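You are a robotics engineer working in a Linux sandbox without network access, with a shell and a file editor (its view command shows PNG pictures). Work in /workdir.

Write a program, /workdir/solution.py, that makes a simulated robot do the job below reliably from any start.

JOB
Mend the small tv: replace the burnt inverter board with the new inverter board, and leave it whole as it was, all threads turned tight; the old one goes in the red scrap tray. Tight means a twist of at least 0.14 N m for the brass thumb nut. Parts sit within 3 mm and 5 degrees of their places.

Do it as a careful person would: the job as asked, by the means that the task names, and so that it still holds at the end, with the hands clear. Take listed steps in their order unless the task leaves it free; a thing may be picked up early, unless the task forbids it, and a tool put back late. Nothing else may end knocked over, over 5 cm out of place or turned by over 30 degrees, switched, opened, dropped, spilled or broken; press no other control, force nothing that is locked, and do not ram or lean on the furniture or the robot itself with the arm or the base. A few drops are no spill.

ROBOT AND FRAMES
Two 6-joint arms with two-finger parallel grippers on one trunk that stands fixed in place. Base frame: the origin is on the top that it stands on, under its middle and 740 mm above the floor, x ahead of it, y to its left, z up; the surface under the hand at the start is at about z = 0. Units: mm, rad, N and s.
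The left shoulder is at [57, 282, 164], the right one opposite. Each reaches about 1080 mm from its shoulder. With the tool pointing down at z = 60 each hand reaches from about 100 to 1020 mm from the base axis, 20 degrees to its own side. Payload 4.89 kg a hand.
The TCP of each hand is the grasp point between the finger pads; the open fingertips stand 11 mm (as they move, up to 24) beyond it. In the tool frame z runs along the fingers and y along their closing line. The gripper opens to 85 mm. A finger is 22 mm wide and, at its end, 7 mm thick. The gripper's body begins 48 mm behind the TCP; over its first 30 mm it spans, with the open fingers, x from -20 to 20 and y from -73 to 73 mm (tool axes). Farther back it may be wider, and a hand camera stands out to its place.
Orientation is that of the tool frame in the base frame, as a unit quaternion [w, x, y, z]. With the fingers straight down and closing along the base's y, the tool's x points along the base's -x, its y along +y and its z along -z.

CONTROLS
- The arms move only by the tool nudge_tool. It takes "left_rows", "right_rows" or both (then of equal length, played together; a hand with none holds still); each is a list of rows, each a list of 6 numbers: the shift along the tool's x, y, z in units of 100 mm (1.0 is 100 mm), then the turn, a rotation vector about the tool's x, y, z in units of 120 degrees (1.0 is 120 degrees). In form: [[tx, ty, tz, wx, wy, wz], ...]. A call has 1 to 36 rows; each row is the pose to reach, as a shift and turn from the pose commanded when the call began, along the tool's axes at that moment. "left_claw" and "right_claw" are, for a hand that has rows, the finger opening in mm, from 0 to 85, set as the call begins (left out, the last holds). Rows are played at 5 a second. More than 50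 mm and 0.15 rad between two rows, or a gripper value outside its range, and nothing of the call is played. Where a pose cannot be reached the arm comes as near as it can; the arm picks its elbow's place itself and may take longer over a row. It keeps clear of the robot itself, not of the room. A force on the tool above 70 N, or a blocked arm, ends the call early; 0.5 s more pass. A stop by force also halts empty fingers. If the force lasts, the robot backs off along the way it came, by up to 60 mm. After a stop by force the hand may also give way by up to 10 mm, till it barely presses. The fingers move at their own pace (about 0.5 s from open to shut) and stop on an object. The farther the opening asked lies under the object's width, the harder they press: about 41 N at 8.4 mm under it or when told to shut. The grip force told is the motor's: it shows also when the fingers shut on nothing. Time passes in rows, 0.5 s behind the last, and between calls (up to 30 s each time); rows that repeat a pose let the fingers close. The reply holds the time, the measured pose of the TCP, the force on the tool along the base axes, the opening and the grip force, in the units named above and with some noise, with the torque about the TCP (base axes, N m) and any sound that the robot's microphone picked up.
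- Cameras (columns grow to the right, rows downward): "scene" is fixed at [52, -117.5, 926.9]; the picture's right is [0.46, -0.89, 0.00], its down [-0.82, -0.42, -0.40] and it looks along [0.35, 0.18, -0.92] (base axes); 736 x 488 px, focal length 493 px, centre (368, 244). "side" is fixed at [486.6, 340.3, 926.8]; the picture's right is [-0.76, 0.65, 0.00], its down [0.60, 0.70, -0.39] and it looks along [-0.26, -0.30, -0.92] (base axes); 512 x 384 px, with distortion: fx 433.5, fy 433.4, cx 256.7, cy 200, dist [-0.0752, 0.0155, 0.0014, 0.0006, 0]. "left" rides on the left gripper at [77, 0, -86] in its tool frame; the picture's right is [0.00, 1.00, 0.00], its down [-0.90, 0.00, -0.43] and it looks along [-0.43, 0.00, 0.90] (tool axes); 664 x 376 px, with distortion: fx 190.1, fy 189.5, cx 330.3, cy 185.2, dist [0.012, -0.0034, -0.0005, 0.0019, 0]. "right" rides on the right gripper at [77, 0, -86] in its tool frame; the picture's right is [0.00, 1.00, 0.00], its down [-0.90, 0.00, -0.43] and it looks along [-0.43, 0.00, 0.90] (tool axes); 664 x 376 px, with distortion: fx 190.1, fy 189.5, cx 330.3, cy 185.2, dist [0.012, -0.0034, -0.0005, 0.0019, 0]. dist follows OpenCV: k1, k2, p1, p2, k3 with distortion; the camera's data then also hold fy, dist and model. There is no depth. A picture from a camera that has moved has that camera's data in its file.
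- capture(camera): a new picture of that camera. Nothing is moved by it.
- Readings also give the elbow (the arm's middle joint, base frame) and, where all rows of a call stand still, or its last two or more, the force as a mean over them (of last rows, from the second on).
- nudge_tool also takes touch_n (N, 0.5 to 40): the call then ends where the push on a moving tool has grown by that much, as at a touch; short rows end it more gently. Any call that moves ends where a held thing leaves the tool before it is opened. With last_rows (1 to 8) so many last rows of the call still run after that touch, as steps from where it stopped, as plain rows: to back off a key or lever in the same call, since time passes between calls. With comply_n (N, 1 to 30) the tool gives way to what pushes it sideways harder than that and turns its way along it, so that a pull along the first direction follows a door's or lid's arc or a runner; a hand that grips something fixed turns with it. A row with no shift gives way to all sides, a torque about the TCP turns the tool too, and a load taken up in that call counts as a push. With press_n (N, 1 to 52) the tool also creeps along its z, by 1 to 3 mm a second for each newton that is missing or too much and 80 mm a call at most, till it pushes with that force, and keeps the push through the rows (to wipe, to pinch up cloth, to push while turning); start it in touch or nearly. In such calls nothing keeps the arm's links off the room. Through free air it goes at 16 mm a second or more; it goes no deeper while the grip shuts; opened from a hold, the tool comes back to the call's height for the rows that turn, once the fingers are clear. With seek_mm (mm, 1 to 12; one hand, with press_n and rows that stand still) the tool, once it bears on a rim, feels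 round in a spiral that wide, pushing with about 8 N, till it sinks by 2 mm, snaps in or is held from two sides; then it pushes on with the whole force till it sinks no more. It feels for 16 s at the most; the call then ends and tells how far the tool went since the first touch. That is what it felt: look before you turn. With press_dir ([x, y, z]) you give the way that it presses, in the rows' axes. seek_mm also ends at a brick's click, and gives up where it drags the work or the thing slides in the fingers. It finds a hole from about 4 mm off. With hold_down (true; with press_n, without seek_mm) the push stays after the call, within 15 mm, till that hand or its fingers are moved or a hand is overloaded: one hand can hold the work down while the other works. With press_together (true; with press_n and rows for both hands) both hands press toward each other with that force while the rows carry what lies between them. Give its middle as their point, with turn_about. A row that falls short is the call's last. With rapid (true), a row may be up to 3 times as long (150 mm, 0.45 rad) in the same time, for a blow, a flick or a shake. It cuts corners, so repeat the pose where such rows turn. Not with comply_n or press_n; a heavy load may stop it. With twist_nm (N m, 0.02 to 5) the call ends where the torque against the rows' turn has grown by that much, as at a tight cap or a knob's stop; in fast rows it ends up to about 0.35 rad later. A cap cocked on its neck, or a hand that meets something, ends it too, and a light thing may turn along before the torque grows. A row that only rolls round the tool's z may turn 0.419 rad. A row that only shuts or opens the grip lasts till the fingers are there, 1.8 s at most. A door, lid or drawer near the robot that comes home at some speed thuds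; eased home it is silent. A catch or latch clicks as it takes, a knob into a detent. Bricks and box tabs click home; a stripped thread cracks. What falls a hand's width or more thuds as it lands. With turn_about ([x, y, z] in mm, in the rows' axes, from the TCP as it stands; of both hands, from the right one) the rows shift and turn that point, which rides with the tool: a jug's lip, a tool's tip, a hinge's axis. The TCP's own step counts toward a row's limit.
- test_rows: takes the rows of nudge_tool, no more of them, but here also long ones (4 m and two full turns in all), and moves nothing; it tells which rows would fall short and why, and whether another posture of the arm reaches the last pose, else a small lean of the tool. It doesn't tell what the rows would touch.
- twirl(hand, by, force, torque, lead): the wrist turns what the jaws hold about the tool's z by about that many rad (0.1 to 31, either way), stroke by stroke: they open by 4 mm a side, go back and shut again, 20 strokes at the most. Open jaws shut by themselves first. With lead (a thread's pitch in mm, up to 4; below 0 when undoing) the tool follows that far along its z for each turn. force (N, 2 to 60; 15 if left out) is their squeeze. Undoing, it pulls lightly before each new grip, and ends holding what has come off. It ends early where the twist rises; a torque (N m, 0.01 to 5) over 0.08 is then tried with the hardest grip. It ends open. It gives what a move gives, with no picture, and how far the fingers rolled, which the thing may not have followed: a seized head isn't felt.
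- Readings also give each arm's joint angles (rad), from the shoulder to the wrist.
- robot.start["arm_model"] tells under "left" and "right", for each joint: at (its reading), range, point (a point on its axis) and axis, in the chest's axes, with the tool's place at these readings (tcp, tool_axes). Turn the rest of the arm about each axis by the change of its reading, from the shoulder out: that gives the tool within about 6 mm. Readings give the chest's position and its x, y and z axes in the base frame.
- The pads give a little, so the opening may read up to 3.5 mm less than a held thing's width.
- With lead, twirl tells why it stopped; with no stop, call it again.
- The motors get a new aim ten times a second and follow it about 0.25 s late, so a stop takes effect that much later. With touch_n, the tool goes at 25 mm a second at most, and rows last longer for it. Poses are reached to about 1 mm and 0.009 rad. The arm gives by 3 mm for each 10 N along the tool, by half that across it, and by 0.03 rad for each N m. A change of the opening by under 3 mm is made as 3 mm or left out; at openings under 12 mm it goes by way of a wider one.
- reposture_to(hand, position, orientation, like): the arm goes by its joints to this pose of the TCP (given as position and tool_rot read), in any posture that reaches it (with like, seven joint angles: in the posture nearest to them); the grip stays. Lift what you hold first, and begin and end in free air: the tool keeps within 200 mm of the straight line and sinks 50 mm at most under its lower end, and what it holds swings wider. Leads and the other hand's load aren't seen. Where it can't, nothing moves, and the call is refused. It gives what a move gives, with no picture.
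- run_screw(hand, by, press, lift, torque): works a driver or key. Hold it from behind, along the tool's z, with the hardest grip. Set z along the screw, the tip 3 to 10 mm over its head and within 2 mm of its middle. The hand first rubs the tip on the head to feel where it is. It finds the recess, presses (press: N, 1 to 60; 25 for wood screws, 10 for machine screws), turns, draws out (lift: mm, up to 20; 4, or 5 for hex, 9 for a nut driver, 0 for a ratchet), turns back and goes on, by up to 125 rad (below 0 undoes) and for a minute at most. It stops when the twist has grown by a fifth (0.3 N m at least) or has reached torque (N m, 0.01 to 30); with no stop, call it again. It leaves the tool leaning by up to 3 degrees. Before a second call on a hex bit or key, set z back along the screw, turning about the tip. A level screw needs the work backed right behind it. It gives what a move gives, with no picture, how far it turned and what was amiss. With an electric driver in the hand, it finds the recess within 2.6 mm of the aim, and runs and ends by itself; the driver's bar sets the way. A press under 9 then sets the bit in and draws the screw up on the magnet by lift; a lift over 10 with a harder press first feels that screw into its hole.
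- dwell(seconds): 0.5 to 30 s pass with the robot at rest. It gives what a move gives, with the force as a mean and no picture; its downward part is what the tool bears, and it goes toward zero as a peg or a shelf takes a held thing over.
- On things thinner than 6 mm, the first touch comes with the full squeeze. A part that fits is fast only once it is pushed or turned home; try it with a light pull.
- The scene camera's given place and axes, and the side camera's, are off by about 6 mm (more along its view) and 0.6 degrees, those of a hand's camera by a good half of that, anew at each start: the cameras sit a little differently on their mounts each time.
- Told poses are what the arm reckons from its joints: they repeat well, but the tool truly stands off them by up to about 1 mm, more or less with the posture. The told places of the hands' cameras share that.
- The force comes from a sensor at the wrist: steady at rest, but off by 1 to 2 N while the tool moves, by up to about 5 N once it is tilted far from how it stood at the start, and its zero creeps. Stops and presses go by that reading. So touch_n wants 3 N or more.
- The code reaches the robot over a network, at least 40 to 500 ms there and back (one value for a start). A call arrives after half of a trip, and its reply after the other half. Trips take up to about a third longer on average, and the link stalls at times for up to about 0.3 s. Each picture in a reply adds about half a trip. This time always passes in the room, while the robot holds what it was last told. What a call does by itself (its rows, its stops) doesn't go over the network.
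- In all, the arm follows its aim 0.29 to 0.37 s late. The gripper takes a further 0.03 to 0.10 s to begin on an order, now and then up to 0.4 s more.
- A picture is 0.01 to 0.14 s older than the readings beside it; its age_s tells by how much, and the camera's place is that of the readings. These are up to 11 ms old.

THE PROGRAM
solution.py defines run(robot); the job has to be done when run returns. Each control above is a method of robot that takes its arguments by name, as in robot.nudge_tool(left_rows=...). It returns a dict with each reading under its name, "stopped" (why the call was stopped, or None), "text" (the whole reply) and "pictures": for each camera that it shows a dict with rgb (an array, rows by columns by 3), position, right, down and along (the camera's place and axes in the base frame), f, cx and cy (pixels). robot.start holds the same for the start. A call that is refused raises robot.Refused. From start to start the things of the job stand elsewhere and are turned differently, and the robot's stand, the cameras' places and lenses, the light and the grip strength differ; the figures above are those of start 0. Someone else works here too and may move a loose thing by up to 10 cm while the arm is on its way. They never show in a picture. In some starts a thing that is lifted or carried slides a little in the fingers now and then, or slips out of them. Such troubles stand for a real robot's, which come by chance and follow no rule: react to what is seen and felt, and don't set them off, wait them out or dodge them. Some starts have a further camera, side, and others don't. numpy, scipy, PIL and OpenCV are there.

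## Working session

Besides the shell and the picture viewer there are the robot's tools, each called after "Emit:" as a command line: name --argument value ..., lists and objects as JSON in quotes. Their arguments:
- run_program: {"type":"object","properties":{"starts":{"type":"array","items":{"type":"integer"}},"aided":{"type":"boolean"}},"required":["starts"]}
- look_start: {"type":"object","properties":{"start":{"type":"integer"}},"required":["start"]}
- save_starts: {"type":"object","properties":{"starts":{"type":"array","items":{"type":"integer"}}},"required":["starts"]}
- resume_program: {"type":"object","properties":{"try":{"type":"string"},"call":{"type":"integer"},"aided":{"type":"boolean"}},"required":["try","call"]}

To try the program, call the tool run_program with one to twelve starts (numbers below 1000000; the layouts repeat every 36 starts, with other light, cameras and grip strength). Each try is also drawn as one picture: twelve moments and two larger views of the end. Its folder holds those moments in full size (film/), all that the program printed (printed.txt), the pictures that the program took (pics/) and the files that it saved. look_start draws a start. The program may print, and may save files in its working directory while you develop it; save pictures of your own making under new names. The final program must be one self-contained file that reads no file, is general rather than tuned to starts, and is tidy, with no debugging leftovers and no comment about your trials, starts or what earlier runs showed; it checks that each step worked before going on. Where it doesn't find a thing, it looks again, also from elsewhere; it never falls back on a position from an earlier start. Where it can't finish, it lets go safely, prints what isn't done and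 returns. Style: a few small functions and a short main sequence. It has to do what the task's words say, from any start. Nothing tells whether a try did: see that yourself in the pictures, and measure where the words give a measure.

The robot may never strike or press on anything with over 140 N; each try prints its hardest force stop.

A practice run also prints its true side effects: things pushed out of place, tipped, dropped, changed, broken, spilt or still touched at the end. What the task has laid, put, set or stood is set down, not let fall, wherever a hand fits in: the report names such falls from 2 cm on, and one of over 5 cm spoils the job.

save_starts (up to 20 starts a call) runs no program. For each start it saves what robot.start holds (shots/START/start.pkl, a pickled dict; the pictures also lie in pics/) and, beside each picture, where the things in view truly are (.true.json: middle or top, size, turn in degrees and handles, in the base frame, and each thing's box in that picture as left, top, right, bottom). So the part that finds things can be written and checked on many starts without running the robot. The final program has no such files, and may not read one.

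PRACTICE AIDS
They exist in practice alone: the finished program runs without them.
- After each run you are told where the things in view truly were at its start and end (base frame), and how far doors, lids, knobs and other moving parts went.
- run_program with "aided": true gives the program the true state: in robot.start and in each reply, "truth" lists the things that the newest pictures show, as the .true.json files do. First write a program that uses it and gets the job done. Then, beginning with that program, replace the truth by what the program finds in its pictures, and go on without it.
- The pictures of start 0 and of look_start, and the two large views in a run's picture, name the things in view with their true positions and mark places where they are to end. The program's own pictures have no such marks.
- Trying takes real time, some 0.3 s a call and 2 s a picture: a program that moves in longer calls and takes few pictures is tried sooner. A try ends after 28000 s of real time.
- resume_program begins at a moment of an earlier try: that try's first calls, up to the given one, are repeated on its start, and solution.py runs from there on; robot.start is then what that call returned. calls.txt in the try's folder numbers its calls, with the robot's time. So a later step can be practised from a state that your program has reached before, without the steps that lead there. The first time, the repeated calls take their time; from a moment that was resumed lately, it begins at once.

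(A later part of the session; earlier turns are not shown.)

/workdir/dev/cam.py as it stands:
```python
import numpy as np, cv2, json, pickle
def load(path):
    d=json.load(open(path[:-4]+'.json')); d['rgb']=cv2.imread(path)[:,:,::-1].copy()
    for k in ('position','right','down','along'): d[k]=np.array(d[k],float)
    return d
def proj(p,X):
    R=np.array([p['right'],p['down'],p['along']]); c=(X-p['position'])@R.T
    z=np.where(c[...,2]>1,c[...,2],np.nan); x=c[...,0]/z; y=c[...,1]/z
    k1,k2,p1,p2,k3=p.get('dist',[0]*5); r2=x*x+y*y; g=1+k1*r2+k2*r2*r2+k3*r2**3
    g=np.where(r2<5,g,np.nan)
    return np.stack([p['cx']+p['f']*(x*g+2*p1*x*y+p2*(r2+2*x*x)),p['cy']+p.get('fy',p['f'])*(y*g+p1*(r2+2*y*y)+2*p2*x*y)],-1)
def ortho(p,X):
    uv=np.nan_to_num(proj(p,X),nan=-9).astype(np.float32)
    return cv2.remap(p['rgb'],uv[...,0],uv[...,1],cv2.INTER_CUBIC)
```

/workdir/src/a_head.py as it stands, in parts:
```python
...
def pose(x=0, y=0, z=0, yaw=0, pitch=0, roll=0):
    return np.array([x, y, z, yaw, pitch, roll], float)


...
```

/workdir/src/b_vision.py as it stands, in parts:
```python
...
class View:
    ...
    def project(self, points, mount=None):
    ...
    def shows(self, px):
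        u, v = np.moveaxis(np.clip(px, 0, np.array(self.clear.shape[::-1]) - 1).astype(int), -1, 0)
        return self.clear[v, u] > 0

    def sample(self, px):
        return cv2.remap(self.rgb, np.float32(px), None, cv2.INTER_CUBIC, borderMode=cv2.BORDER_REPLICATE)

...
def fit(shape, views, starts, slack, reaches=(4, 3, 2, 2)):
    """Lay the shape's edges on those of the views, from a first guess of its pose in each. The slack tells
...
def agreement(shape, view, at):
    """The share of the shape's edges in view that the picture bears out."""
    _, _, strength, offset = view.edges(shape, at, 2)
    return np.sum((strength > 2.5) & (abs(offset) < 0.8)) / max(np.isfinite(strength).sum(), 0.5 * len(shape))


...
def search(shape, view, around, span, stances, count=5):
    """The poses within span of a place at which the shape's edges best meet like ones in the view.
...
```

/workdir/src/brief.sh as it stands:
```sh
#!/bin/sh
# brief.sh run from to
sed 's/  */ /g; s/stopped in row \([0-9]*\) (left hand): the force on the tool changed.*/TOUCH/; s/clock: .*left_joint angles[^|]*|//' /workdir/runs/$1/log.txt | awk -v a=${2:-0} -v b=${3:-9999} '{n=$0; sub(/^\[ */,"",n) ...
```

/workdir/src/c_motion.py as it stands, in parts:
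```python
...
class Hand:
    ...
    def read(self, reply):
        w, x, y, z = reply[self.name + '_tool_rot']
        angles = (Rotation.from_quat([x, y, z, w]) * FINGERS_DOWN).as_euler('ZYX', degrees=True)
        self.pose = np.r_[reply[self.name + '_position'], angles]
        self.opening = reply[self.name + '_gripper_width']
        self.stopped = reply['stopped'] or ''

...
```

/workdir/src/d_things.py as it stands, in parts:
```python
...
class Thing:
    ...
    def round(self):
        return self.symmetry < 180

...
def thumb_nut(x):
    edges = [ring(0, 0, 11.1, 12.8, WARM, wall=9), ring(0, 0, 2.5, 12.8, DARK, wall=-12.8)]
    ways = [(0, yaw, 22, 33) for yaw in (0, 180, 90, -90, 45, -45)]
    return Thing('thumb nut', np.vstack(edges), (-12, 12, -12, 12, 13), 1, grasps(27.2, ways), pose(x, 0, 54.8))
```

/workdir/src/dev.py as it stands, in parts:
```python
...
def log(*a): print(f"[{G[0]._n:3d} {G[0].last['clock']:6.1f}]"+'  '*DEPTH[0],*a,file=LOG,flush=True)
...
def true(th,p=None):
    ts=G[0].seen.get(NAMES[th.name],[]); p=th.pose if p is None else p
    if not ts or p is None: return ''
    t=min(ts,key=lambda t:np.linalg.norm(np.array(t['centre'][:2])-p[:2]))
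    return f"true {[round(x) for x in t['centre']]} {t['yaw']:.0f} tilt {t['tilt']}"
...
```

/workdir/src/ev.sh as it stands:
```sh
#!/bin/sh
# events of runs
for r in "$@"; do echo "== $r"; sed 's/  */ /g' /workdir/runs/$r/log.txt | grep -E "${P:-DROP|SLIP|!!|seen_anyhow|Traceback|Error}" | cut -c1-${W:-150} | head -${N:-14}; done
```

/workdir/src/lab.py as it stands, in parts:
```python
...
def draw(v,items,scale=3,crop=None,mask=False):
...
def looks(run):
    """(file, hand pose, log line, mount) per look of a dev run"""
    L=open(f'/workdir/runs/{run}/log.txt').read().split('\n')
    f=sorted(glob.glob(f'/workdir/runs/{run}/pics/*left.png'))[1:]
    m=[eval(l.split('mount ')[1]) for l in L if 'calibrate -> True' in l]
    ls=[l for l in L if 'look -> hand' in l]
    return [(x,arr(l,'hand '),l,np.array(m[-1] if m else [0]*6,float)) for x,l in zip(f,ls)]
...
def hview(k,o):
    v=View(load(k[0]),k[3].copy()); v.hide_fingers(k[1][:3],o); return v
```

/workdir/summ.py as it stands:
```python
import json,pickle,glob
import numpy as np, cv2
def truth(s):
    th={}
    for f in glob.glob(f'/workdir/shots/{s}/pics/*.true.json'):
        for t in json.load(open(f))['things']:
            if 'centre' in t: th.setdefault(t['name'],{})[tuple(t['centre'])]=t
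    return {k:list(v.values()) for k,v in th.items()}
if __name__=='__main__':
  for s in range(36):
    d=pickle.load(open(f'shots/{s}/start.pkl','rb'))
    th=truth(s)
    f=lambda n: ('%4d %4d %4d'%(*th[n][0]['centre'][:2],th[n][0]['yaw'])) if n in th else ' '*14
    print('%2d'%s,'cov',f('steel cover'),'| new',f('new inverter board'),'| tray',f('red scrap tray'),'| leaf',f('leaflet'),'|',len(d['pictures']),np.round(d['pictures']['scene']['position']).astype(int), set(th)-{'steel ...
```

```bash
cd /workdir/src; for s in 36 37 38 39 40 41 42 43; do echo "== $s"; sed 's/  */ /g' ../runs/019_start$s/log.txt | grep -n -i -E -A3 "slip|left the tool" | cut -c1-210 | head -7; done; echo; P="SLIP" ./ev.sh 020_start44 020_start45 020_start46 020_start47 020_start48 020_start49 020_start52 020_start53 020_start54 020_start55 | grep -B1 SLIP
```

```text
== 36
80:[ 79 493.3] !! hover Trouble the left hand did not get where it was sent: stopped in row 25 (left hand): the held thing left the tool; the commanded pose is now the measured one
81:[ 79 493.3] !! put Trouble the left hand did not get where it was sent: stopped in row 25 (left hand): the held thing left the tool; the commanded pose is now the measured one
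82-[ 79 493.3] recover 
83-[ 80 494.6] set_opening -> 40 40.5
84-[ 80 494.6] X setdown
== 37
== 38
36:[ 40 250.6] !! hover Trouble the left hand did not get where it was sent: stopped in row 24 (left hand): the held thing left the tool; the commanded pose is now the measured one
37:[ 40 250.6] !! put Trouble the left hand did not get where it was sent: stopped in row 24 (left hand): the held thing left the tool; the commanded pose is now the measured one
38-[ 40 250.6] recover 
39-[ 41 251.5] set_opening -> 12 12.1
40-[ 41 251.5] X setdown
== 39
117:[112 543.0] feel -> 110.0 False at [ 188.8 -137.4 89.1 -89.5 0. 0. ] F [-0.5, 0.4, 1.2] stopped in row 6 (left hand): the held thing left the tool; the comman
118-[112 543.0] X lifted
119-[113 543.0] look -> hand [ 188.8 -137.4 89.1 -89.5 0. 0. ] open 16.1
120-[113 543.0] put burnt board[ 189.3 -137.5 37. -89.6 0. 0. ] in_tray 
--
222:[199 695.2] feel -> 63.5 False at [ 189.1 -137.7 95.5 -90.4 -0.4 0.1] F [-0.2, -0.1, 1.1] stopped in row 4 (left hand): the held thing left the tool; the comman
223-[200 707.7] nudge {'press_n': 6, 'seek_mm': 3} [ 183.3 -133.7 79.4 -90.8 -0.6 0.6] clock: 707.7 | left_position: [183.3, -133.7, 79.4] | left_tool_rot: [0.007, 0.712, 0.702, 0.0] | left_force: [-1.7, 0.5, 2
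== 40
80:[ 76 479.2] feel -> 110.0 False at [140.7 4.1 98.7 -95.2 -0.2 0. ] F [-0.7, -0.5, 0.1] stopped in row 5 (left hand): the held thing left the tool; the comman
81-[ 76 479.2] X lifted
82-[ 77 479.2] look -> hand [140.7 4.1 98.7 -95.2 -0.2 0. ] open 40.3
83-[ 77 479.2] put steel cover[140.4 4.3 53.6 -95.4 0. 0. ] on_table 
== 41
203:[189 701.6] feel -> 110.0 False at [ 315.4 -322.4 67.9 28.1 0.2 0.3] F [0.0, 1.0, 0.5] stopped in row 10 (left hand): the held thing left the tool; the comma
204-[189 701.6] X lifted
205-[190 701.6] look -> hand [ 315.4 -322.4 67.9 28.1 0.2 0.3] open 40.0
206-[190 701.6] put steel cover[ 314.9 -323.4 0. 28.2 0. 0. ] on_studs 
== 42
== 43

== 020_start45
[139 612.0] SLIP [ 218.6 -363.4 36.9 -159.3 0.2 -0.2] 40.2 stopped in row 19 (left hand): the held thing left the tool; the commanded pose 
```

```bash
cd /workdir/src; for s in 44 45 46 47 48 49 50 51 52 53 54 55; do sed 's/  */ /g' ../runs/020_start$s/log.txt | awk -v s=$s '/DROP/{d=$0; f=1; next} f&&/seen_anyhow/{match($0,/true.*/); t=substr($0,RSTART); sub(/^\[[^]]*\] /,"",d); sub(/\[[^]]*\] in TV frame/,"",d); print s, d, "=>", t; f=0}'; done
```

```text
44 DROP travel thumb nut  [ -89.6 10. 107.6 -179.9] => true [169, -52, 37] -87 tilt 180
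44 DROP travel thumb nut  [ 89.9 10.3 108. -179.6] => true [149, -240, 37] -94 tilt 180
45 DROP travel thumb nut  [ 58.4 1. 108.3 127.6] => true [187, -217, 37] -36 tilt 180
45 DROP lift steel cover  [ 0.1 0.1 92.9 -0.1] => true [165, -134, 59] -77 tilt 0
45 DROP travel insulating frame  [-144. 10.7 107.5 63.7] => true [146, -21, 51] -26 tilt 0
46 DROP travel thumb nut  [ 58.8 2.1 108.5 127.7] => true [206, -198, 37] -32 tilt 180
47 DROP travel insulating frame  [ 6.1 259. 107.7 -9.4] => true [313, -11, 9] -34 tilt 0
47 DROP travel burnt board  [-158.8 425.9 107.3 0.2] => true [209, 179, 12] -32 tilt 5
47 DROP travel insulating frame  [-69.1 94.8 108.3 2.1] => true [199, -97, 50] -20 tilt 10
47 DROP travel steel cover  [ 1.7 14. 107.6 -1.4] => true [262, -196, 39] -19 tilt 9
48 DROP travel thumb nut  [ 90.1 10.3 108.2 179.8] => true [224, -223, 37] -103 tilt 0
48 DROP travel insulating frame  [-487.1 -11. 108.2 112.5] => true [392, 318, 8] 5 tilt 0
49 DROP lift thumb nut  [ -51.7 -0.9 104.2 -150.5] => true [238, -60, 66] -86 tilt 0
49 DROP travel thumb nut  [ 90.4 10.2 107.9 179.9] => true [175, -199, 37] 51 tilt 180
50 DROP travel thumb nut  [-60.9 2.7 108.6 120.1] => true [197, -87, 37] -38 tilt 180
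51 DROP travel thumb nut  [ -75.8 6.2 108.5 -157.6] => true [297, -72, 42] -47 tilt 90
52 DROP travel thumb nut  [ 90.3 10.1 108.2 -179.9] => true [233, -237, 37] 88 tilt 0
52 DROP travel insulating frame  [-55.5 -18.4 107.8 1.6] => true [148, -77, 8] -89 tilt 0
53 DROP lift thumb nut  [ -52.4 -1.4 108.1 -179.9] => true [169, -89, 66] 84 tilt 0
53 DROP travel steel cover  [-292.8 -58.4 108.3 23.8] => true [84, 145, 6] -82 tilt 180
54 DROP travel thumb nut  [ 90.1 9.8 108.3 -180. ] => true [145, -224, 37] 80 tilt 0
54 DROP travel steel cover  [-150.9 -64.3 107.7 78.8] => true [101, -11, 29] -47 tilt 24
55 DROP travel thumb nut  [ -74.9 6.1 108.1 -164.1] => true [305, -54, 37] 30 tilt 180
```

```bash
cd /workdir/src; for r in ../runs/019_* ../runs/020_*; do sed 's/  */ /g' $r/log.txt | grep "seen_in_hand" | python3 -c "
import sys,re
out=[]
for l in sys.stdin:
    m=re.search(r'-> (\w+ \w+) .*moved \[(.*?)\]',l)
    if not m: continue
    v=[float(x) for x in m[2].split()]
    if abs(v[2])>1.8 or abs(v[0])>1.8 or abs(v[4])>2.5 or 'NONE' in l: out.append(f'{m[1].split()[1]} x{v[0]:.0f} z{v[2]:.1f} p{v[4]:.0f}'+(' NONE' if 'NONE' in l else ''))
print('$(basename $r)', '; '.join(out))
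"; done; sed 's/  */ /g' ../runs/019_start36/log.txt | sed -n 72,80p | cut -c1-220;  sed 's/  */ /g' ../runs/019_start38/log.txt | sed -n 28,36p | cut -c1-220
```

```text
019_start36 
019_start37 
019_start38 
019_start39 
019_start40 
019_start41 
019_start42 
019_start43 
020_start44 
020_start45 cover x-1 z-5.9 p0
020_start46 
020_start47 frame x-0 z-3.3 p4
020_start48 
020_start49 
020_start50 
020_start51 
020_start52 
020_start53 
020_start54 
020_start55 
[ 74 482.8] set_opening -> 40 50.0
[ 74 482.8] X gripped
[ 75 482.8] look -> hand [269.3 -46.5 78. -98. -0. -0.2] open 50.0
[ 76 486.0] feel -> 110.0 True at [269.1 -46.1 109.8 -98. -0. -0.2] F [0.3, 0.6, -0.6] 
[ 76 486.0] X lifted
[ 77 486.0] look -> hand [269.1 -46.1 109.8 -98. -0. -0.2] open 50.0
[ 77 486.0] put steel cover[269.4 -46.2 53.6 -97.8 0. 0. ] on_table 
[ 79 493.3] nudge {} [ 211.5 -235. 109.4 24.1 -0. 0. ] clock: 493.3 | left_position: [211.5, -235.0, 109.4] | left_tool_rot: [0.0, -0.209, 0.978, 0.0] | left_force: [0.0, 0.6, 0.0] | left_moment: [-0.1, 0.01, 0.02] | lef
[ 79 493.3] !! hover Trouble the left hand did not get where it was sent: stopped in row 25 (left hand): the held thing left the tool; the commanded pose is now the measured one
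[ 35 242.5] set_opening -> 12 21.8
[ 35 242.5] X gripped
[ 36 242.5] look -> hand [ 206.3 -150.2 91.2 85.4 0. 0.5] open 21.8
[ 37 244.3] feel -> 110.0 True at [ 206.2 -150.1 109.7 85.4 0. 0.5] F [-0.3, 0.3, -0.2] 
[ 37 244.3] X lifted
[ 38 244.3] look -> hand [ 206.2 -150.1 109.7 85.4 0. 0.5] open 21.8
[ 38 244.3] put thumb nut[ 207.3 -150.8 54.8 -33.6 0. 0. ] on_table 
[ 40 250.6] nudge {} [ 201.2 -275.9 109.8 -68. 0.1 0.1] clock: 250.6 | left_position: [201.2, -275.9, 109.8] | left_tool_rot: [0.0, 0.559, 0.829, 0.001] | left_force: [0.0, 0.4, -0.2] | left_moment: [-0.09, 0.01, -0.01] 
[ 40 250.6] !! hover Trouble the left hand did not get where it was sent: stopped in row 24 (left hand): the held thing left the tool; the commanded pose is now the measured one
```

```bash
cd /workdir; ls runs/020_start48 runs/020_start48/film | head -40; cd src; ./brief.sh 020_start48 50 80 | cut -c1-200; grep "look ->" ../runs/020_start48/log.txt | sed -n 12,22p | cut -c1-150
```

```text
runs/020_start48:
calls.txt
film
film.png
log.txt
pics
printed.txt
solution.py

runs/020_start48/film:
00_0s.png
01_24s.png
02_35s.png
03_58s.png
04_128s.png
05_243s.png
06_378s.png
07_473s.png
08_527s.png
09_617s.png
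10_686s.png
11_769s.png
[ 51 240.0] lower -> 0.4 at [272.6 -59.6 57.3 73.7 -0.2 0.3] F [0.7, 0.9, 0.9]
[ 54 242.5] seen_as_before -> thumb nut [273.2 -59.3 30.5 73.7 0. 0. ] agree [0.73] true [273, -60, 37] -107 tilt 0
[ 54 242.5] bring thumb nut[ 224.4 -193.9 54.8 -106. 0. 0. ] aside 
[ 56 242.5] choose_grasp -> G[ 0. 0. 27.2 0. 0. 0. ] aside
[ 56 242.5] pick thumb nut[ 224.4 -193.9 54.8 -106. 0. 0. ] G[ 0. 0. 27.2 0. 0. 0. ] 
[ 58 248.7] seen_as_before -> TV [ 238.5 -144.4 0. -106.1 0. 0. ] agree [0.99] true [286, -159, 32] -106 tilt 0
[ 60 252.3] come_down_on -> 0.3 at [ 224.1 -195.1 82.7 -105.8 0.1 -0.1]
[ 60 252.3] unscrew 
[ 61 316.2] twirl -> {'by': -20, 'lead': -0.8, 'force': 35} rolled 15.882 at [ 222.8 -193. 84.9 83.8 -0.7 -0.5] open 34.4 
[ 62 378.0] twirl -> {'by': -20, 'lead': -0.8, 'force': 35} rolled 12.566 at [ 222.6 -193.2 86.7 83.8 -0.7 -0.2] open 34.4 
[ 63 421.6] twirl -> {'by': -20, 'lead': -0.8, 'force': 35} rolled 9.425 at [ 222.3 -193.1 93.2 83.7 -0.7 0.3] open 22.0 it has come off its thread and is still held
[ 64 422.4] grip -> 22 22.0
[ 65 423.9] put thumb nut[ 224.1 -194.4 54.8 -106.1 0. 0. ] aside 
[ 69 427.6] DROP travel thumb nut [ 223.4 -233.8 108.2 73.7 -0.1 -0.1] in TV frame [ 90.1 10.3 108.2 179.8]
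[ 69 427.6] !! hover Trouble dropped on purpose
[ 69 427.6] recover thumb nut[ 224.1 -194.4 54.8 -106.1 0. 0. ] 
[ 71 429.6] find thumb nut[ 223.4 -233.8 80.7 73.7 -0.1 -0.1] 
[ 74 433.9] seen_anyhow -> thumb nut [ 224.6 -222.9 31.7 -0. 0. 0. ] agree [0.93] true [224, -223, 37] -103 tilt 0
[ 49  234.7]     look -> hand [274.1 -60.5 108.   74.1  -0.2   0.3] open 22.3
[ 54  242.5]     look -> hand [272.6 -59.8 108.3  74.2  -0.2   0. ] open 33.5
[ 58  248.7]     look -> hand [ 224.5 -193.8  107.8 -106.    -0.     0.4] open 33.5
[ 74  433.9]     look -> hand [ 223.7 -233.7  169.7  -65.3   -0.    -0.3] open 85.2
[ 77  436.8]     look -> hand [ 224.2 -222.6  121.9  -64.6   -0.1   -0.4] open 85.2
[ 80  440.6]     look -> hand [ 225.1 -222.8  121.6   55.5   -0.2    0.3] open 85.2
[ 83  447.6]     look -> hand [ 225.  -223.2  121.4  175.3   -0.1    0. ] open 85.2
[ 87  457.6]     look -> hand [ 225.2 -223.4  108.  -106.3    0.1   -0.1] open 32.9
[ 94  468.0]     look -> hand [ 221.8 -232.1  108.  -106.5    0.1    0.4] open 22.3
[ 99  475.8]     look -> hand [ 221.1 -232.7  108.4 -106.4    0.1   -0.1] open 33.5
[103  477.7]     look -> hand [ 237.  -143.6  107.8 -106.4   -0.3    0. ] open 59.5
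```

```bash
cd /workdir/src; ./brief.sh 020_start50 64 82 | cut -c1-200; grep "look ->" ../runs/020_start50/log.txt | sed -n 18,22p | cut -c1-150; P='not where' N=2 ./ev.sh 020_start48 020_start45; cat > t17.py <<'E'
from lab import *
ims=[]
for run,call in (('020_start50',None),('020_start48',None),('020_start45',None),('020_start54',None)):
    L=open(f'/workdir/runs/{run}/log.txt').read().split('\n')
    i=next(i for i,l in enumerate(L) if 'not where' in l)
    # last come_down look before
    j=max(j for j in range(i) if 'pick ' in L[j]); l=next(l for l in L[j:] if 'look -> hand' in l)
    k=next(k for k in looks(run) if k[2]==l)
    print(run,l); print('\n'.join(x[:170] for x in L[j:j+5]))
    v=hview(k,33); ims.append(draw(v,[],1,mask=True))
cv2.imwrite('/workdir/pics/z.png',np.vstack([np.hstack(ims[:2]),np.hstack(ims[2:])]))
E
python3 t17.py
```

```text
[ 64 296.6] seen_anyhow -> thumb nut [197.4 -86.5 28.2 -2.1 0. 0. ] agree [0.76, 0.69, 0.78] true [197, -87, 37] -38 tilt 180
[ 64 296.6] bring thumb nut[197.4 -86.5 28.2 -70.1 0. 0. ] aside 
[ 66 296.6] choose_grasp -> G[ 0. 0. 27.2 0. 0. 0. ] aside
[ 66 296.6] pick thumb nut[197.4 -86.5 28.2 -70.1 0. 0. ] G[ 0. 0. 27.2 0. 0. 0. ] 
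[ 68 308.6] seen_as_before -> TV None true [265, -170, 32] -71 tilt 0
[ 68 308.6] find TV[ 218.7 -186.3 0. -70.3 0. 0. ] 
[ 71 311.4] seen_as_before -> TV [ 218.1 -185.8 0. -70.4 0. 0. ] agree [0.97] true [265, -170, 32] -71 tilt 0
[ 71 311.4] !! come_down_on Trouble the TV was not where it had been
[ 71 311.4] recover thumb nut[197.1 -86. 28.2 -70.2 0. 0. ] 
[ 73 314.8] bring thumb nut[197.1 -86. 28.2 -70.2 0. 0. ] aside 
[ 75 314.8] choose_grasp -> G[ 0. 0. 27.2 0. 0. 0. ] aside
[ 75 314.8] pick thumb nut[197.1 -86. 28.2 -70.2 0. 0. ] G[ 0. 0. 27.2 0. 0. 0. ] 
[ 77 317.1] seen_as_before -> TV None true [265, -170, 32] -71 tilt 0
[ 77 317.1] find TV[ 218.1 -185.8 0. -70.4 0. 0. ] 
[ 80 320.7] seen_as_before -> TV [ 217.9 -185.8 0. -70.4 0. 0. ] agree [0.97] true [265, -170, 32] -71 tilt 0
[ 80 320.7] !! come_down_on Trouble the TV was not where it had been
[ 80 320.7] recover thumb nut[196.9 -85.9 28.2 -70.2 0. 0. ] 
[ 82 324.2] bring thumb nut[196.9 -85.9 28.2 -70.2 0. 0. ] aside 
[ 77  317.1]     look -> hand [197.2 -86.4 108.5 -70.2  -0.1  -0.3] open 32.8
[ 80  320.7]       look -> hand [ 218.2 -186.   169.9  -63.8   -0.1   -0.1] open 85.2
[ 86  326.2]     look -> hand [196.7 -85.9 107.8 -69.9  -0.2  -0.3] open 33.1
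[ 89  329.2]       look -> hand [ 217.2 -185.8  170.   -63.9    0.2    0. ] open 85.2
[ 95  334.7]     look -> hand [196.9 -86.4 108.1 -70.   -0.1  -0.3] open 33.1
== 020_start48
[234 716.0] !! come_down_on Trouble the TV was not where it had been
[243 723.1] !! come_down_on Trouble the TV was not where it had been
== 020_start45
[204 741.1] !! come_down_on Trouble the TV was not where it had been
[213 749.8] !! come_down_on Trouble the TV was not where it had been
020_start50 [ 68  308.6]     look -> hand [197.6 -86.4 108.  -69.9   0.    0. ] open 32.8
[ 66  296.6]   pick thumb nut[197.4 -86.5  28.2 -70.1   0.    0. ] G[ 0.   0.  27.2  0.   0.   0. ] 
[ 68  308.6]     look -> hand [197.6 -86.4 108.  -69.9   0.    0. ] open 32.8
[ 68  308.6]     seen_as_before -> TV None true [265, -170, 32] -71 tilt 0
[ 68  308.6]     find TV[ 218.7 -186.3    0.   -70.3    0.     0. ] 
[ 71  311.4]       look -> hand [ 218.2 -185.8  170.   -63.8    0.1    0.4] open 85.2
020_start48 [231  713.2]       look -> hand [ 273.2  -59.4  108.  -106.3   -0.4   -0. ] open 32.9
[229  711.0]     pick thumb nut[ 273.   -59.5   30.5 -106.4    0.     0. ] G[ 0.   0.  27.2  0.   0.   0. ] 
[231  713.2]       look -> hand [ 273.2  -59.4  108.  -106.3   -0.4   -0. ] open 32.9
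[231  713.2]       seen_as_before -> TV None true [286, -158, 32] -107 tilt 0
[231  713.2]       find TV[ 238.4 -144.1    0.  -106.2    0.     0. ] 
[234  716.0]         look -> hand [ 238.  -144.3  170.1  -60.1    0.2    0.1] open 85.2
020_start45 [201  737.8]     look -> hand [146.6 -21.9 108.6 -26.1  -0.1  -0.2] open 59.3
[199  723.2]   pick insulating frame[146.6 -21.7  43.  -26.1  -0.   -0.2] G[ 0.   0.  24.5  0.   0.   0. ] 
[201  737.8]     look -> hand [146.6 -21.9 108.6 -26.1  -0.1  -0.2] open 59.3
[201  737.8]     seen_as_before -> TV None true [213, -123, 32] -76 tilt 0
[201  737.8]     find TV[ 165.7 -136.     0.   -76.5    0.     0. ] 
[204  741.1]       look -> hand [ 165.5 -135.5  169.4  -66.1   -0.     0.2] open 85.0
020_start54 [136  575.2]     look -> hand [ 95.5 -24.1 143.1 -41.    3.6  18.1] open 58.9
[134  558.3]   pick steel cover[102.9 -10.2  24.1 -47.1 -15.2  18.6] G[17.5  0.  26.4  0.  20.   0. ] 
[136  575.2]     look -> hand [ 95.5 -24.1 143.1 -41.    3.6  18.1] open 58.9
[136  575.2]     seen_as_before -> steel cover None true [101, -11, 29] -47 tilt 24
[136  575.2]     find steel cover[102.9 -10.2  24.1 -47.1 -15.2  18.6] 
[139  578.5]       look -> hand [103.  -10.4 170.2 -67.4  -0.1  -0.3] open 84.8
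```

View /workdir/pics/z.png

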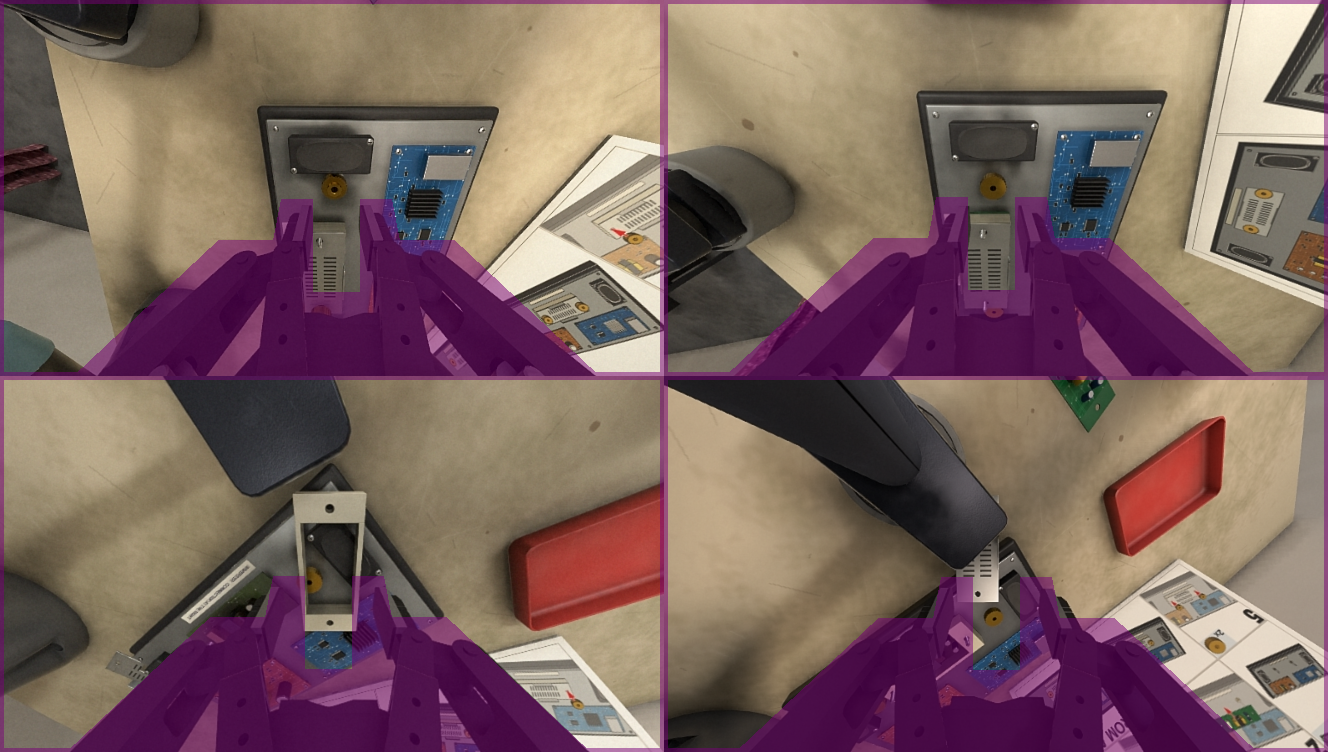

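```bash
cd /workdir/src; cat > t18.py <<'E'
from lab import *
# data set of nut views: (view, true centre, tilt)
import pickle
out=[]
for s in range(44,56):
    run=f'020_start{s}'; L=open(f'/workdir/runs/{run}/log.txt').read().split('\n'); K={k[2]:k for k in looks(run)}; n=0; seen=set()
    for i,l in enumerate(L):
        m=re.search(r'seen_anyhow -> thumb nut (.*)true (\[.*?\]) (-?\d+) tilt (\d+)',l)
        if not m: continue
        c=np.array(eval(m[2]),float); t=int(m[4])
        ks=[]; j=i-1
        while j>0 and 'look -> hand' in L[j]: ks.insert(0,K.get(L[j])); j-=1
        ks=[k for k in ks if k]
        if len(ks)>=2 and np.linalg.norm(ks[0][1][:2]-c[:2])<15 and (m[2],t) not in seen:
            seen.add((m[2],t)); out.append((run,ks,c,t,int(m[3]))); print(run,len(ks),c,t,m[1])
pickle.dump(out,open('nuts.pkl','wb'))
rows=[]
for run,ks,c,t,yaw in out:
    row=[]
    for k in (ks+ks)[:3]:
        v=hview(k,85); u=v.project(c); im=v.picture['rgb'][int(u[1])-22:int(u[1])+22,int(u[0])-22:int(u[0])+22,::-1]
        row.append(cv2.resize(im,None,fx=4,fy=4,interpolation=cv2.INTER_CUBIC))
    r=np.hstack(row); cv2.putText(r,f'{run[-2:]} {t}',(3,14),0,.5,(255,255,255)); rows.append(r)
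if len(rows)%2: rows.append(rows[0]*0)
cv2.imwrite('/workdir/pics/z.png',np.vstack([np.hstack(rows[i:i+2]) for i in range(0,len(rows),2)]))
E
python3 t18.py
```

```text
020_start44 3 [169. -52.  37.] 180 [168.1 -51.9  27.9   3.1   0.    0. ] agree [0.84, 0.67, 0.8] 
020_start44 2 [ 149. -240.   37.] 180 [ 148.9 -240.5   27.7   -4.8    0.     0. ] agree [0.82, 0.67] 
020_start45 3 [ 187. -217.   37.] 180 [ 187.3 -218.    28.2   -1.8    0.     0. ] agree [0.8, 0.73, 0.6] 
020_start46 3 [ 206. -198.   37.] 180 [ 205.  -197.9   42.6  176.9    0.   180. ] agree [0.76, 0.78, 0.69] 
020_start48 3 [ 224. -223.   37.] 0 [ 224.7 -223.1   30.8    2.5    0.     0. ] agree [0.8, 0.76, 0.76] 
020_start49 3 [238. -60.  66.] 0 [237.8 -59.7  60.    0.3   0.    0. ] agree [0.89, 0.73, 0.82] 
020_start49 3 [ 175. -199.   37.] 180 [ 174.1 -198.9   43.   182.4    0.   180. ] agree [0.69, 0.67, 0.71] 
020_start50 3 [197. -87.  37.] 180 [197.4 -86.5  28.2  -2.1   0.    0. ] agree [0.76, 0.69, 0.78] 
020_start52 3 [ 233. -237.   37.] 0 [ 232.9 -236.1   31.2    0.6    0.     0. ] agree [0.73, 0.78, 0.78] 
020_start53 3 [169. -89.  66.] 0 [170.  -89.   59.6   8.3   0.    0. ] agree [0.91, 0.98, 0.78] 
020_start54 2 [ 145. -224.   37.] 0 [ 144.5 -223.    30.6    3.7    0.     0. ] agree [0.73, 0.76] 
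020_start55 3 [305. -54.  37.] 180 [305.8 -52.3  43.  185.5   0.  180. ] agree [0.8, 0.64, 0.71] 
```

View /workdir/pics/z.png

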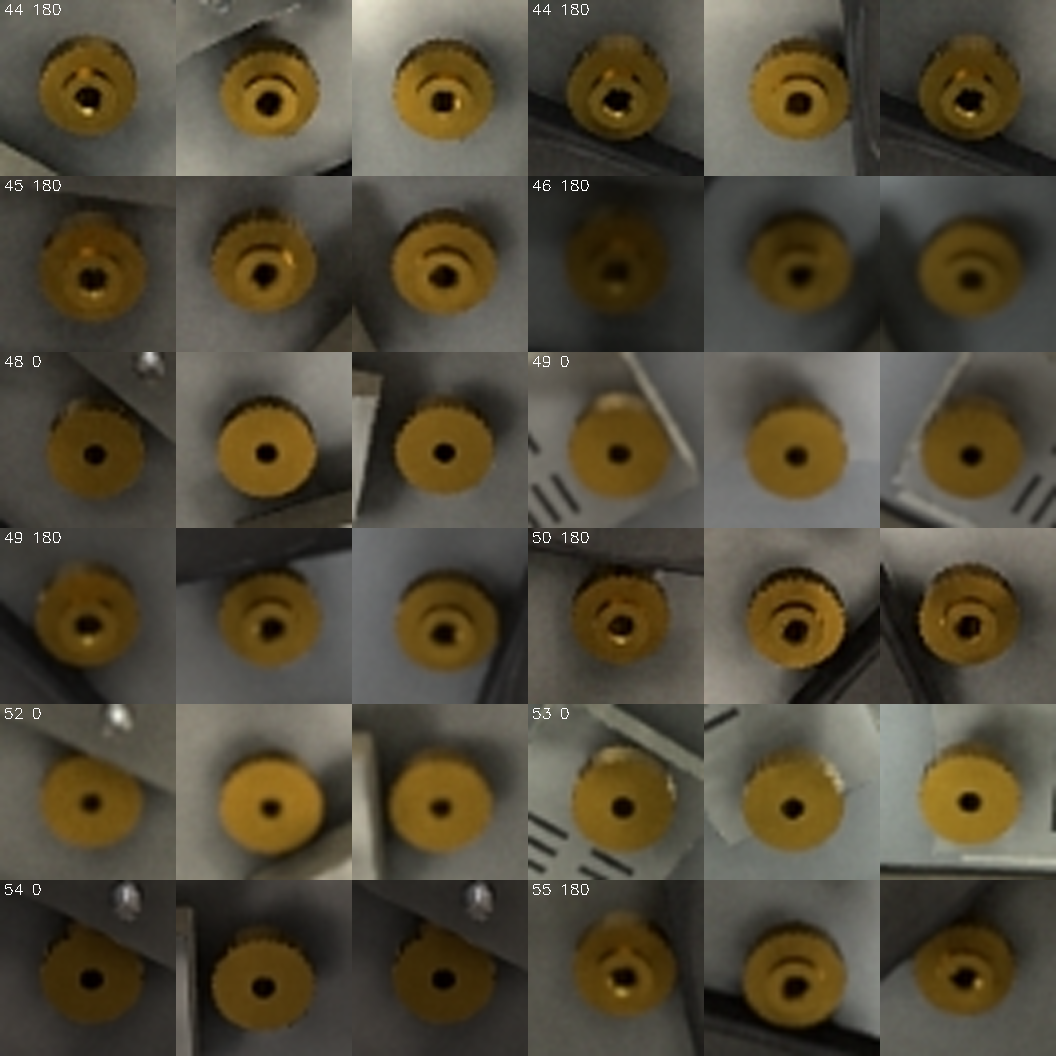

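```bash
cd /workdir/src; cat > t19.py <<'E'
from lab import *
import pickle
out=pickle.load(open('nuts.pkl','rb')); nut=thumb_nut(0)
rows=[]
for run,ks,c,t,yaw in [out[i] for i in (0,2,3,7,4,5,8,9)]:
    vs=[hview(k,85) for k in ks]; z0=30.5 if c[2]<50 else 59.6
    p=pose(c[0],c[1],z0) if t==0 else pose(c[0],c[1],z0+13,0,0,180)
    p=fit(nut.shape,vs,[p]*len(vs),(20,20,5)); print(run,t,p,[round(agreement(nut.shape,v,p),2) for v in vs])
    row=[]
    for v in (vs+vs)[:3]:
        u=v.project(c).astype(int); row.append(draw(v,[(nut.shape,p)],6,(u[0]-18,u[1]-18,u[0]+18,u[1]+18)))
    rows.append(np.hstack(row))
cv2.imwrite('/workdir/pics/z.png',np.vstack([np.hstack(rows[i:i+2]) for i in range(0,len(rows),2)]))
E
python3 t19.py; python3 - <<'E'
import json,glob
f=sorted(glob.glob('/workdir/shots/*/pics/*.true.json'))[0]
d=json.load(open(f))
for t in (d if isinstance(d,list) else d.get('things',d)): print({k:v for k,v in t.items() if k!='box'})
E
```

```text
020_start44 180 [168.26 -51.83  43.32   0.     0.   180.  ] [np.float64(0.67), np.float64(0.67), np.float64(0.73)]
020_start45 180 [ 187.45 -218.04   43.35    0.      0.    180.  ] [np.float64(0.69), np.float64(0.73), np.float64(0.53)]
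020_start46 180 [ 205.03 -197.9    42.77    0.      0.    180.  ] [np.float64(0.8), np.float64(0.76), np.float64(0.67)]
020_start50 180 [197.46 -86.45  43.35   0.     0.   180.  ] [np.float64(0.64), np.float64(0.69), np.float64(0.71)]
020_start48 0 [ 224.73 -223.06   30.87    0.      0.      0.  ] [np.float64(0.82), np.float64(0.76), np.float64(0.71)]
020_start49 0 [237.77 -59.65  59.96   0.     0.     0.  ] [np.float64(0.87), np.float64(0.73), np.float64(0.84)]
020_start52 0 [ 232.88 -236.07   31.13    0.      0.      0.  ] [np.float64(0.73), np.float64(0.76), np.float64(0.8)]
020_start53 0 [170.03 -89.03  59.66   0.     0.     0.  ] [np.float64(0.93), np.float64(0.96), np.float64(0.82)]
{'name': 'small television', 'centre': [320.0, -55.0, 32.0], 'size': [340.0, 210.0, 64.0], 'yaw': -98.0, 'tilt': 0, 'foot_top_z': [0.0, 64.0]}
{'name': 'new inverter board', 'centre': [108.0, 137.0, 7.0], 'size': [124.0, 50.0, 15.0], 'yaw': 31.0, 'tilt': 0, 'foot_top_z': [0.0, 15.0]}
{'name': 'insulating frame', 'centre': [270.0, -47.0, 46.0], 'size': [124.0, 50.0, 15.0], 'yaw': -98.0, 'tilt': 0, 'foot_top_z': [39.0, 54.0]}
{'name': 'steel cover', 'centre': [270.0, -47.0, 59.0], 'size': [124.0, 50.0, 11.0], 'yaw': -98.0, 'tilt': 0, 'foot_top_z': [54.0, 65.0]}
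{'name': 'brass thumb nut', 'centre': [278.0, 4.0, 61.0], 'size': [22.0, 22.0, 13.0], 'yaw': -98.0, 'tilt': 0, 'foot_top_z': [55.0, 68.0]}
{'name': 'brass thumb nut', 'centre': [263.0, -99.0, 61.0], 'size': [22.0, 22.0, 13.0], 'yaw': -98.0, 'tilt': 0, 'foot_top_z': [55.0, 68.0]}
{'name': 'red scrap tray', 'top': [386.0, 283.0, 4.0], 'size': [178.0, 108.0], 'yaw': 88.0}
{'name': 'leaflet', 'centre': [608.0, 73.0, 133.0], 'size': [420.0, 193.0, 265.0], 'yaw': -97.0, 'tilt': 0, 'foot_top_z': [0.0, 265.0]}
{'name': 'red scrap tray', 'centre': [386.0, 283.0, 13.0], 'size': [190.0, 120.0, 25.0], 'yaw': 88.0, 'tilt': 0, 'foot_top_z': [0.0, 25.0]}
```

View /workdir/pics/z.png

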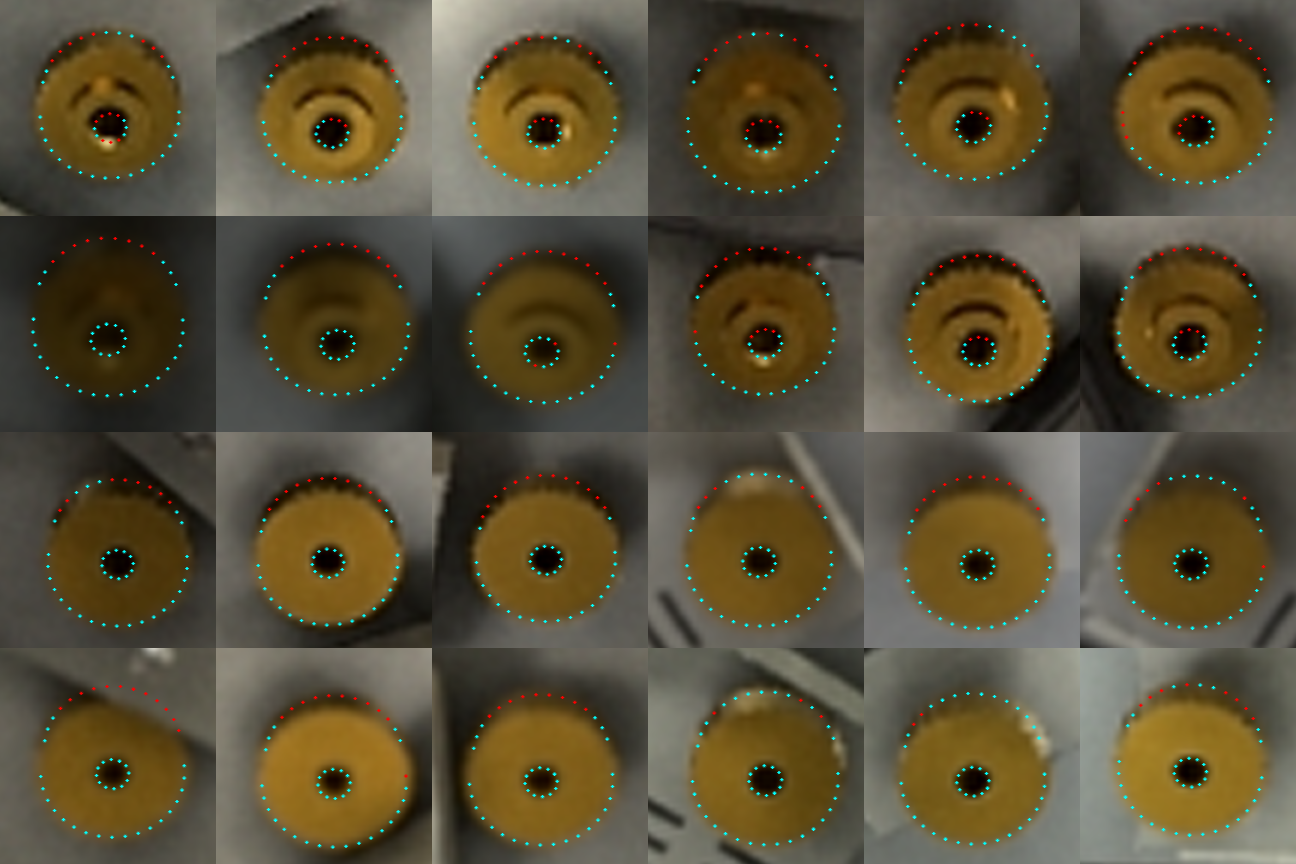

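```bash
cd /workdir/src; cat > t20.py <<'E'
from lab import *
K=looks('020_start51'); c=np.array([297,-72,42.]); ims=[]; big=[]
for k in K[12:60]:
    v=hview(k,85); u=v.project(c).astype(int); d=np.linalg.norm(v.picture['position']-c)
    if v.shows(u) and d<260 and min(u)>22 and len(ims)<12:
        ims.append(cv2.resize(v.picture['rgb'][u[1]-22:u[1]+22,u[0]-22:u[0]+22,::-1],None,fx=5,fy=5,interpolation=cv2.INTER_CUBIC)); print(k[1],round(d))
        if len(big)<2: big.append(v.picture['rgb'][:,:660,::-1])
while len(ims)<12: ims.append(ims[0]*0)
cv2.imwrite('/workdir/pics/z.png',np.vstack([np.hstack(ims[:6]),np.hstack(ims[6:]),np.hstack(big)]))
E
python3 t20.py
```

```text
[299.5 -74.6 169.5  69.3   0.1   0.2] 228
[ 299.6  -74.9  169.7 -171.1    0.1    0.1] 227
[ 195.4 -159.2  138.   -64.6    0.3    0.2] 228
[ 195.  -160.   137.6  175.6    0.3   -0.1] 207
[ 198.7 -173.8  124.9  -65.     0.5    0.4] 217
[ 199.9 -174.2  124.8  175.    -0.    -0.1] 202
[ 200.6 -172.6  115.2  -64.3    0.2    0.1] 208
[ 200.9 -172.6  116.1  175.2    0.2   -0.1] 194
[ 206.9 -176.4  118.3  -64.1    0.1   -0.1] 208
[ 206.3 -176.8  119.2  175.5   -0.     0. ] 198
[ 196.1 -170.2  126.8  -64.8    0.4   -0.1] 219
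[ 196.  -169.7  127.2  174.8   -0.1   -0.2] 202
```

View /workdir/pics/z.png

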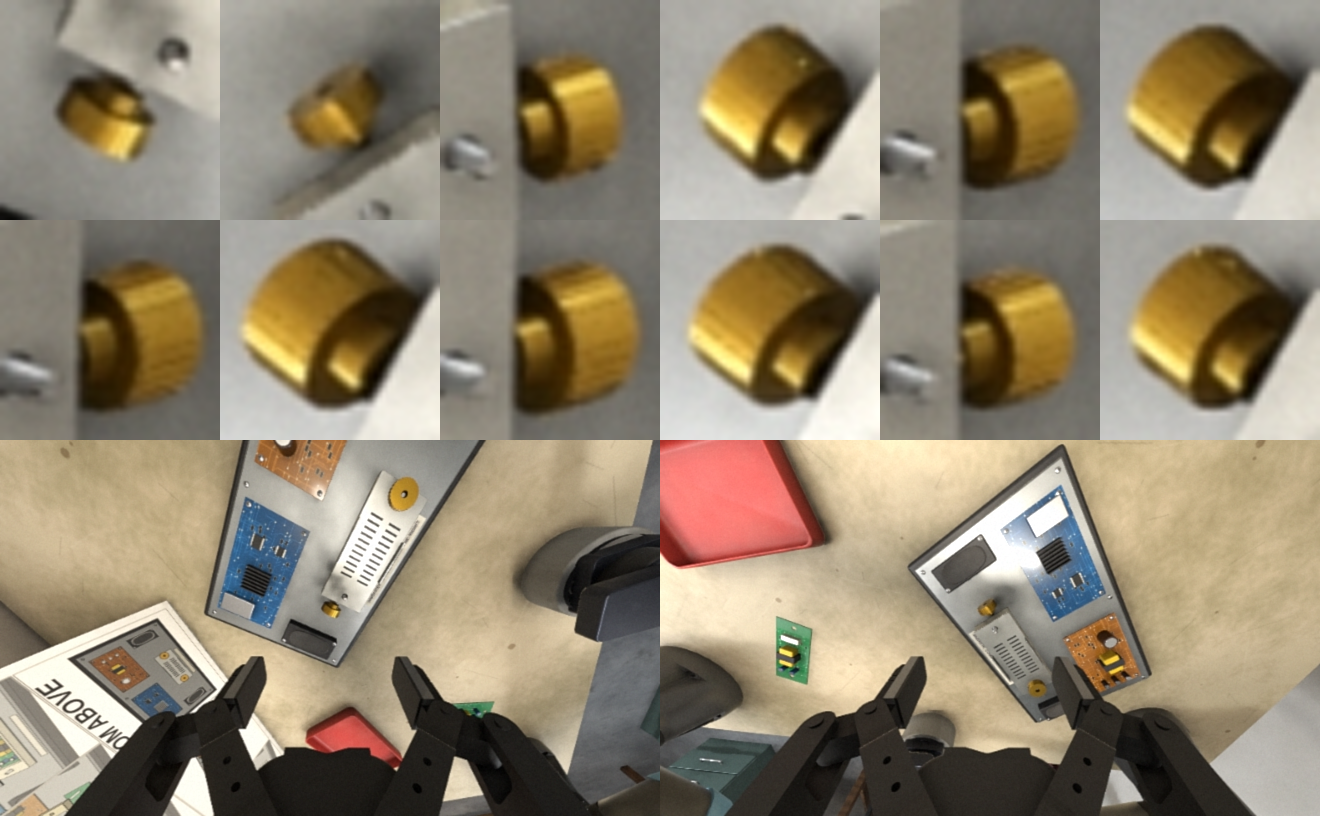

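```bash
cd /workdir/src; cat > t21.py <<'E'
from lab import *
ims=[]
for s in (44,45,46,50,51,54):
    K=looks(f'020_start{s}'); k=next(k for k in K if abs(k[1][2]-170)<2); v=hview(k,85)
    r,g,b=np.moveaxis(np.log(np.maximum(v.rgb,0)+6),-1,0)
    m=np.minimum(2*g-r-b, r-b-0.5)
    m=np.clip((m-0.25)/0.3,0,1)*np.clip((r-g)/0.08,0,1)
    ims.append(np.hstack([v.picture['rgb'][:250,130:530,::-1],np.uint8(255*np.dstack([m]*3))[:250,130:530]]))
cv2.imwrite('/workdir/pics/z.png',np.vstack([np.hstack(ims[i:i+2]) for i in (0,2,4)]))
out=pickle.load(open('nuts.pkl','rb'))
for run,ks,c,t,yaw in out:
    o=[]
    for k in ks:
        v=hview(k,85); z=c[2]+(6.3 if t==0 else 2.5)
        P=np.array([(c[0]+8*np.cos(a),c[1]+8*np.sin(a),z) for a in np.arange(0,6.28,.5)])[None]
        r,g,b=np.log(np.median(v.sample(v.project(P))[0],0)+6); o.append(f'{r-g:.2f} {g-b:.2f}')
    print(run,t,o)
E
python3 t21.py
```

```text
020_start44 180 ['0.28 1.19', '0.28 1.14', '0.27 1.13']
020_start44 180 ['0.27 1.21', '0.28 1.07']
020_start45 180 ['0.32 1.34', '0.30 1.23', '0.30 1.16']
020_start46 180 ['0.30 1.24', '0.23 1.09', '0.24 1.12']
020_start48 0 ['0.32 1.30', '0.31 1.16', '0.29 1.14']
020_start49 0 ['0.29 1.17', '0.27 1.07', '0.28 1.15']
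020_start49 180 ['0.33 1.29', '0.27 1.04', '0.28 1.05']
020_start50 180 ['0.37 1.34', '0.31 1.14', '0.33 1.18']
020_start52 0 ['0.29 1.19', '0.30 1.17', '0.28 1.15']
020_start53 0 ['0.26 1.20', '0.24 1.15', '0.23 1.06']
020_start54 0 ['0.32 1.27', '0.31 1.15']
020_start55 180 ['0.29 1.22', '0.27 1.13', '0.34 1.07']
```

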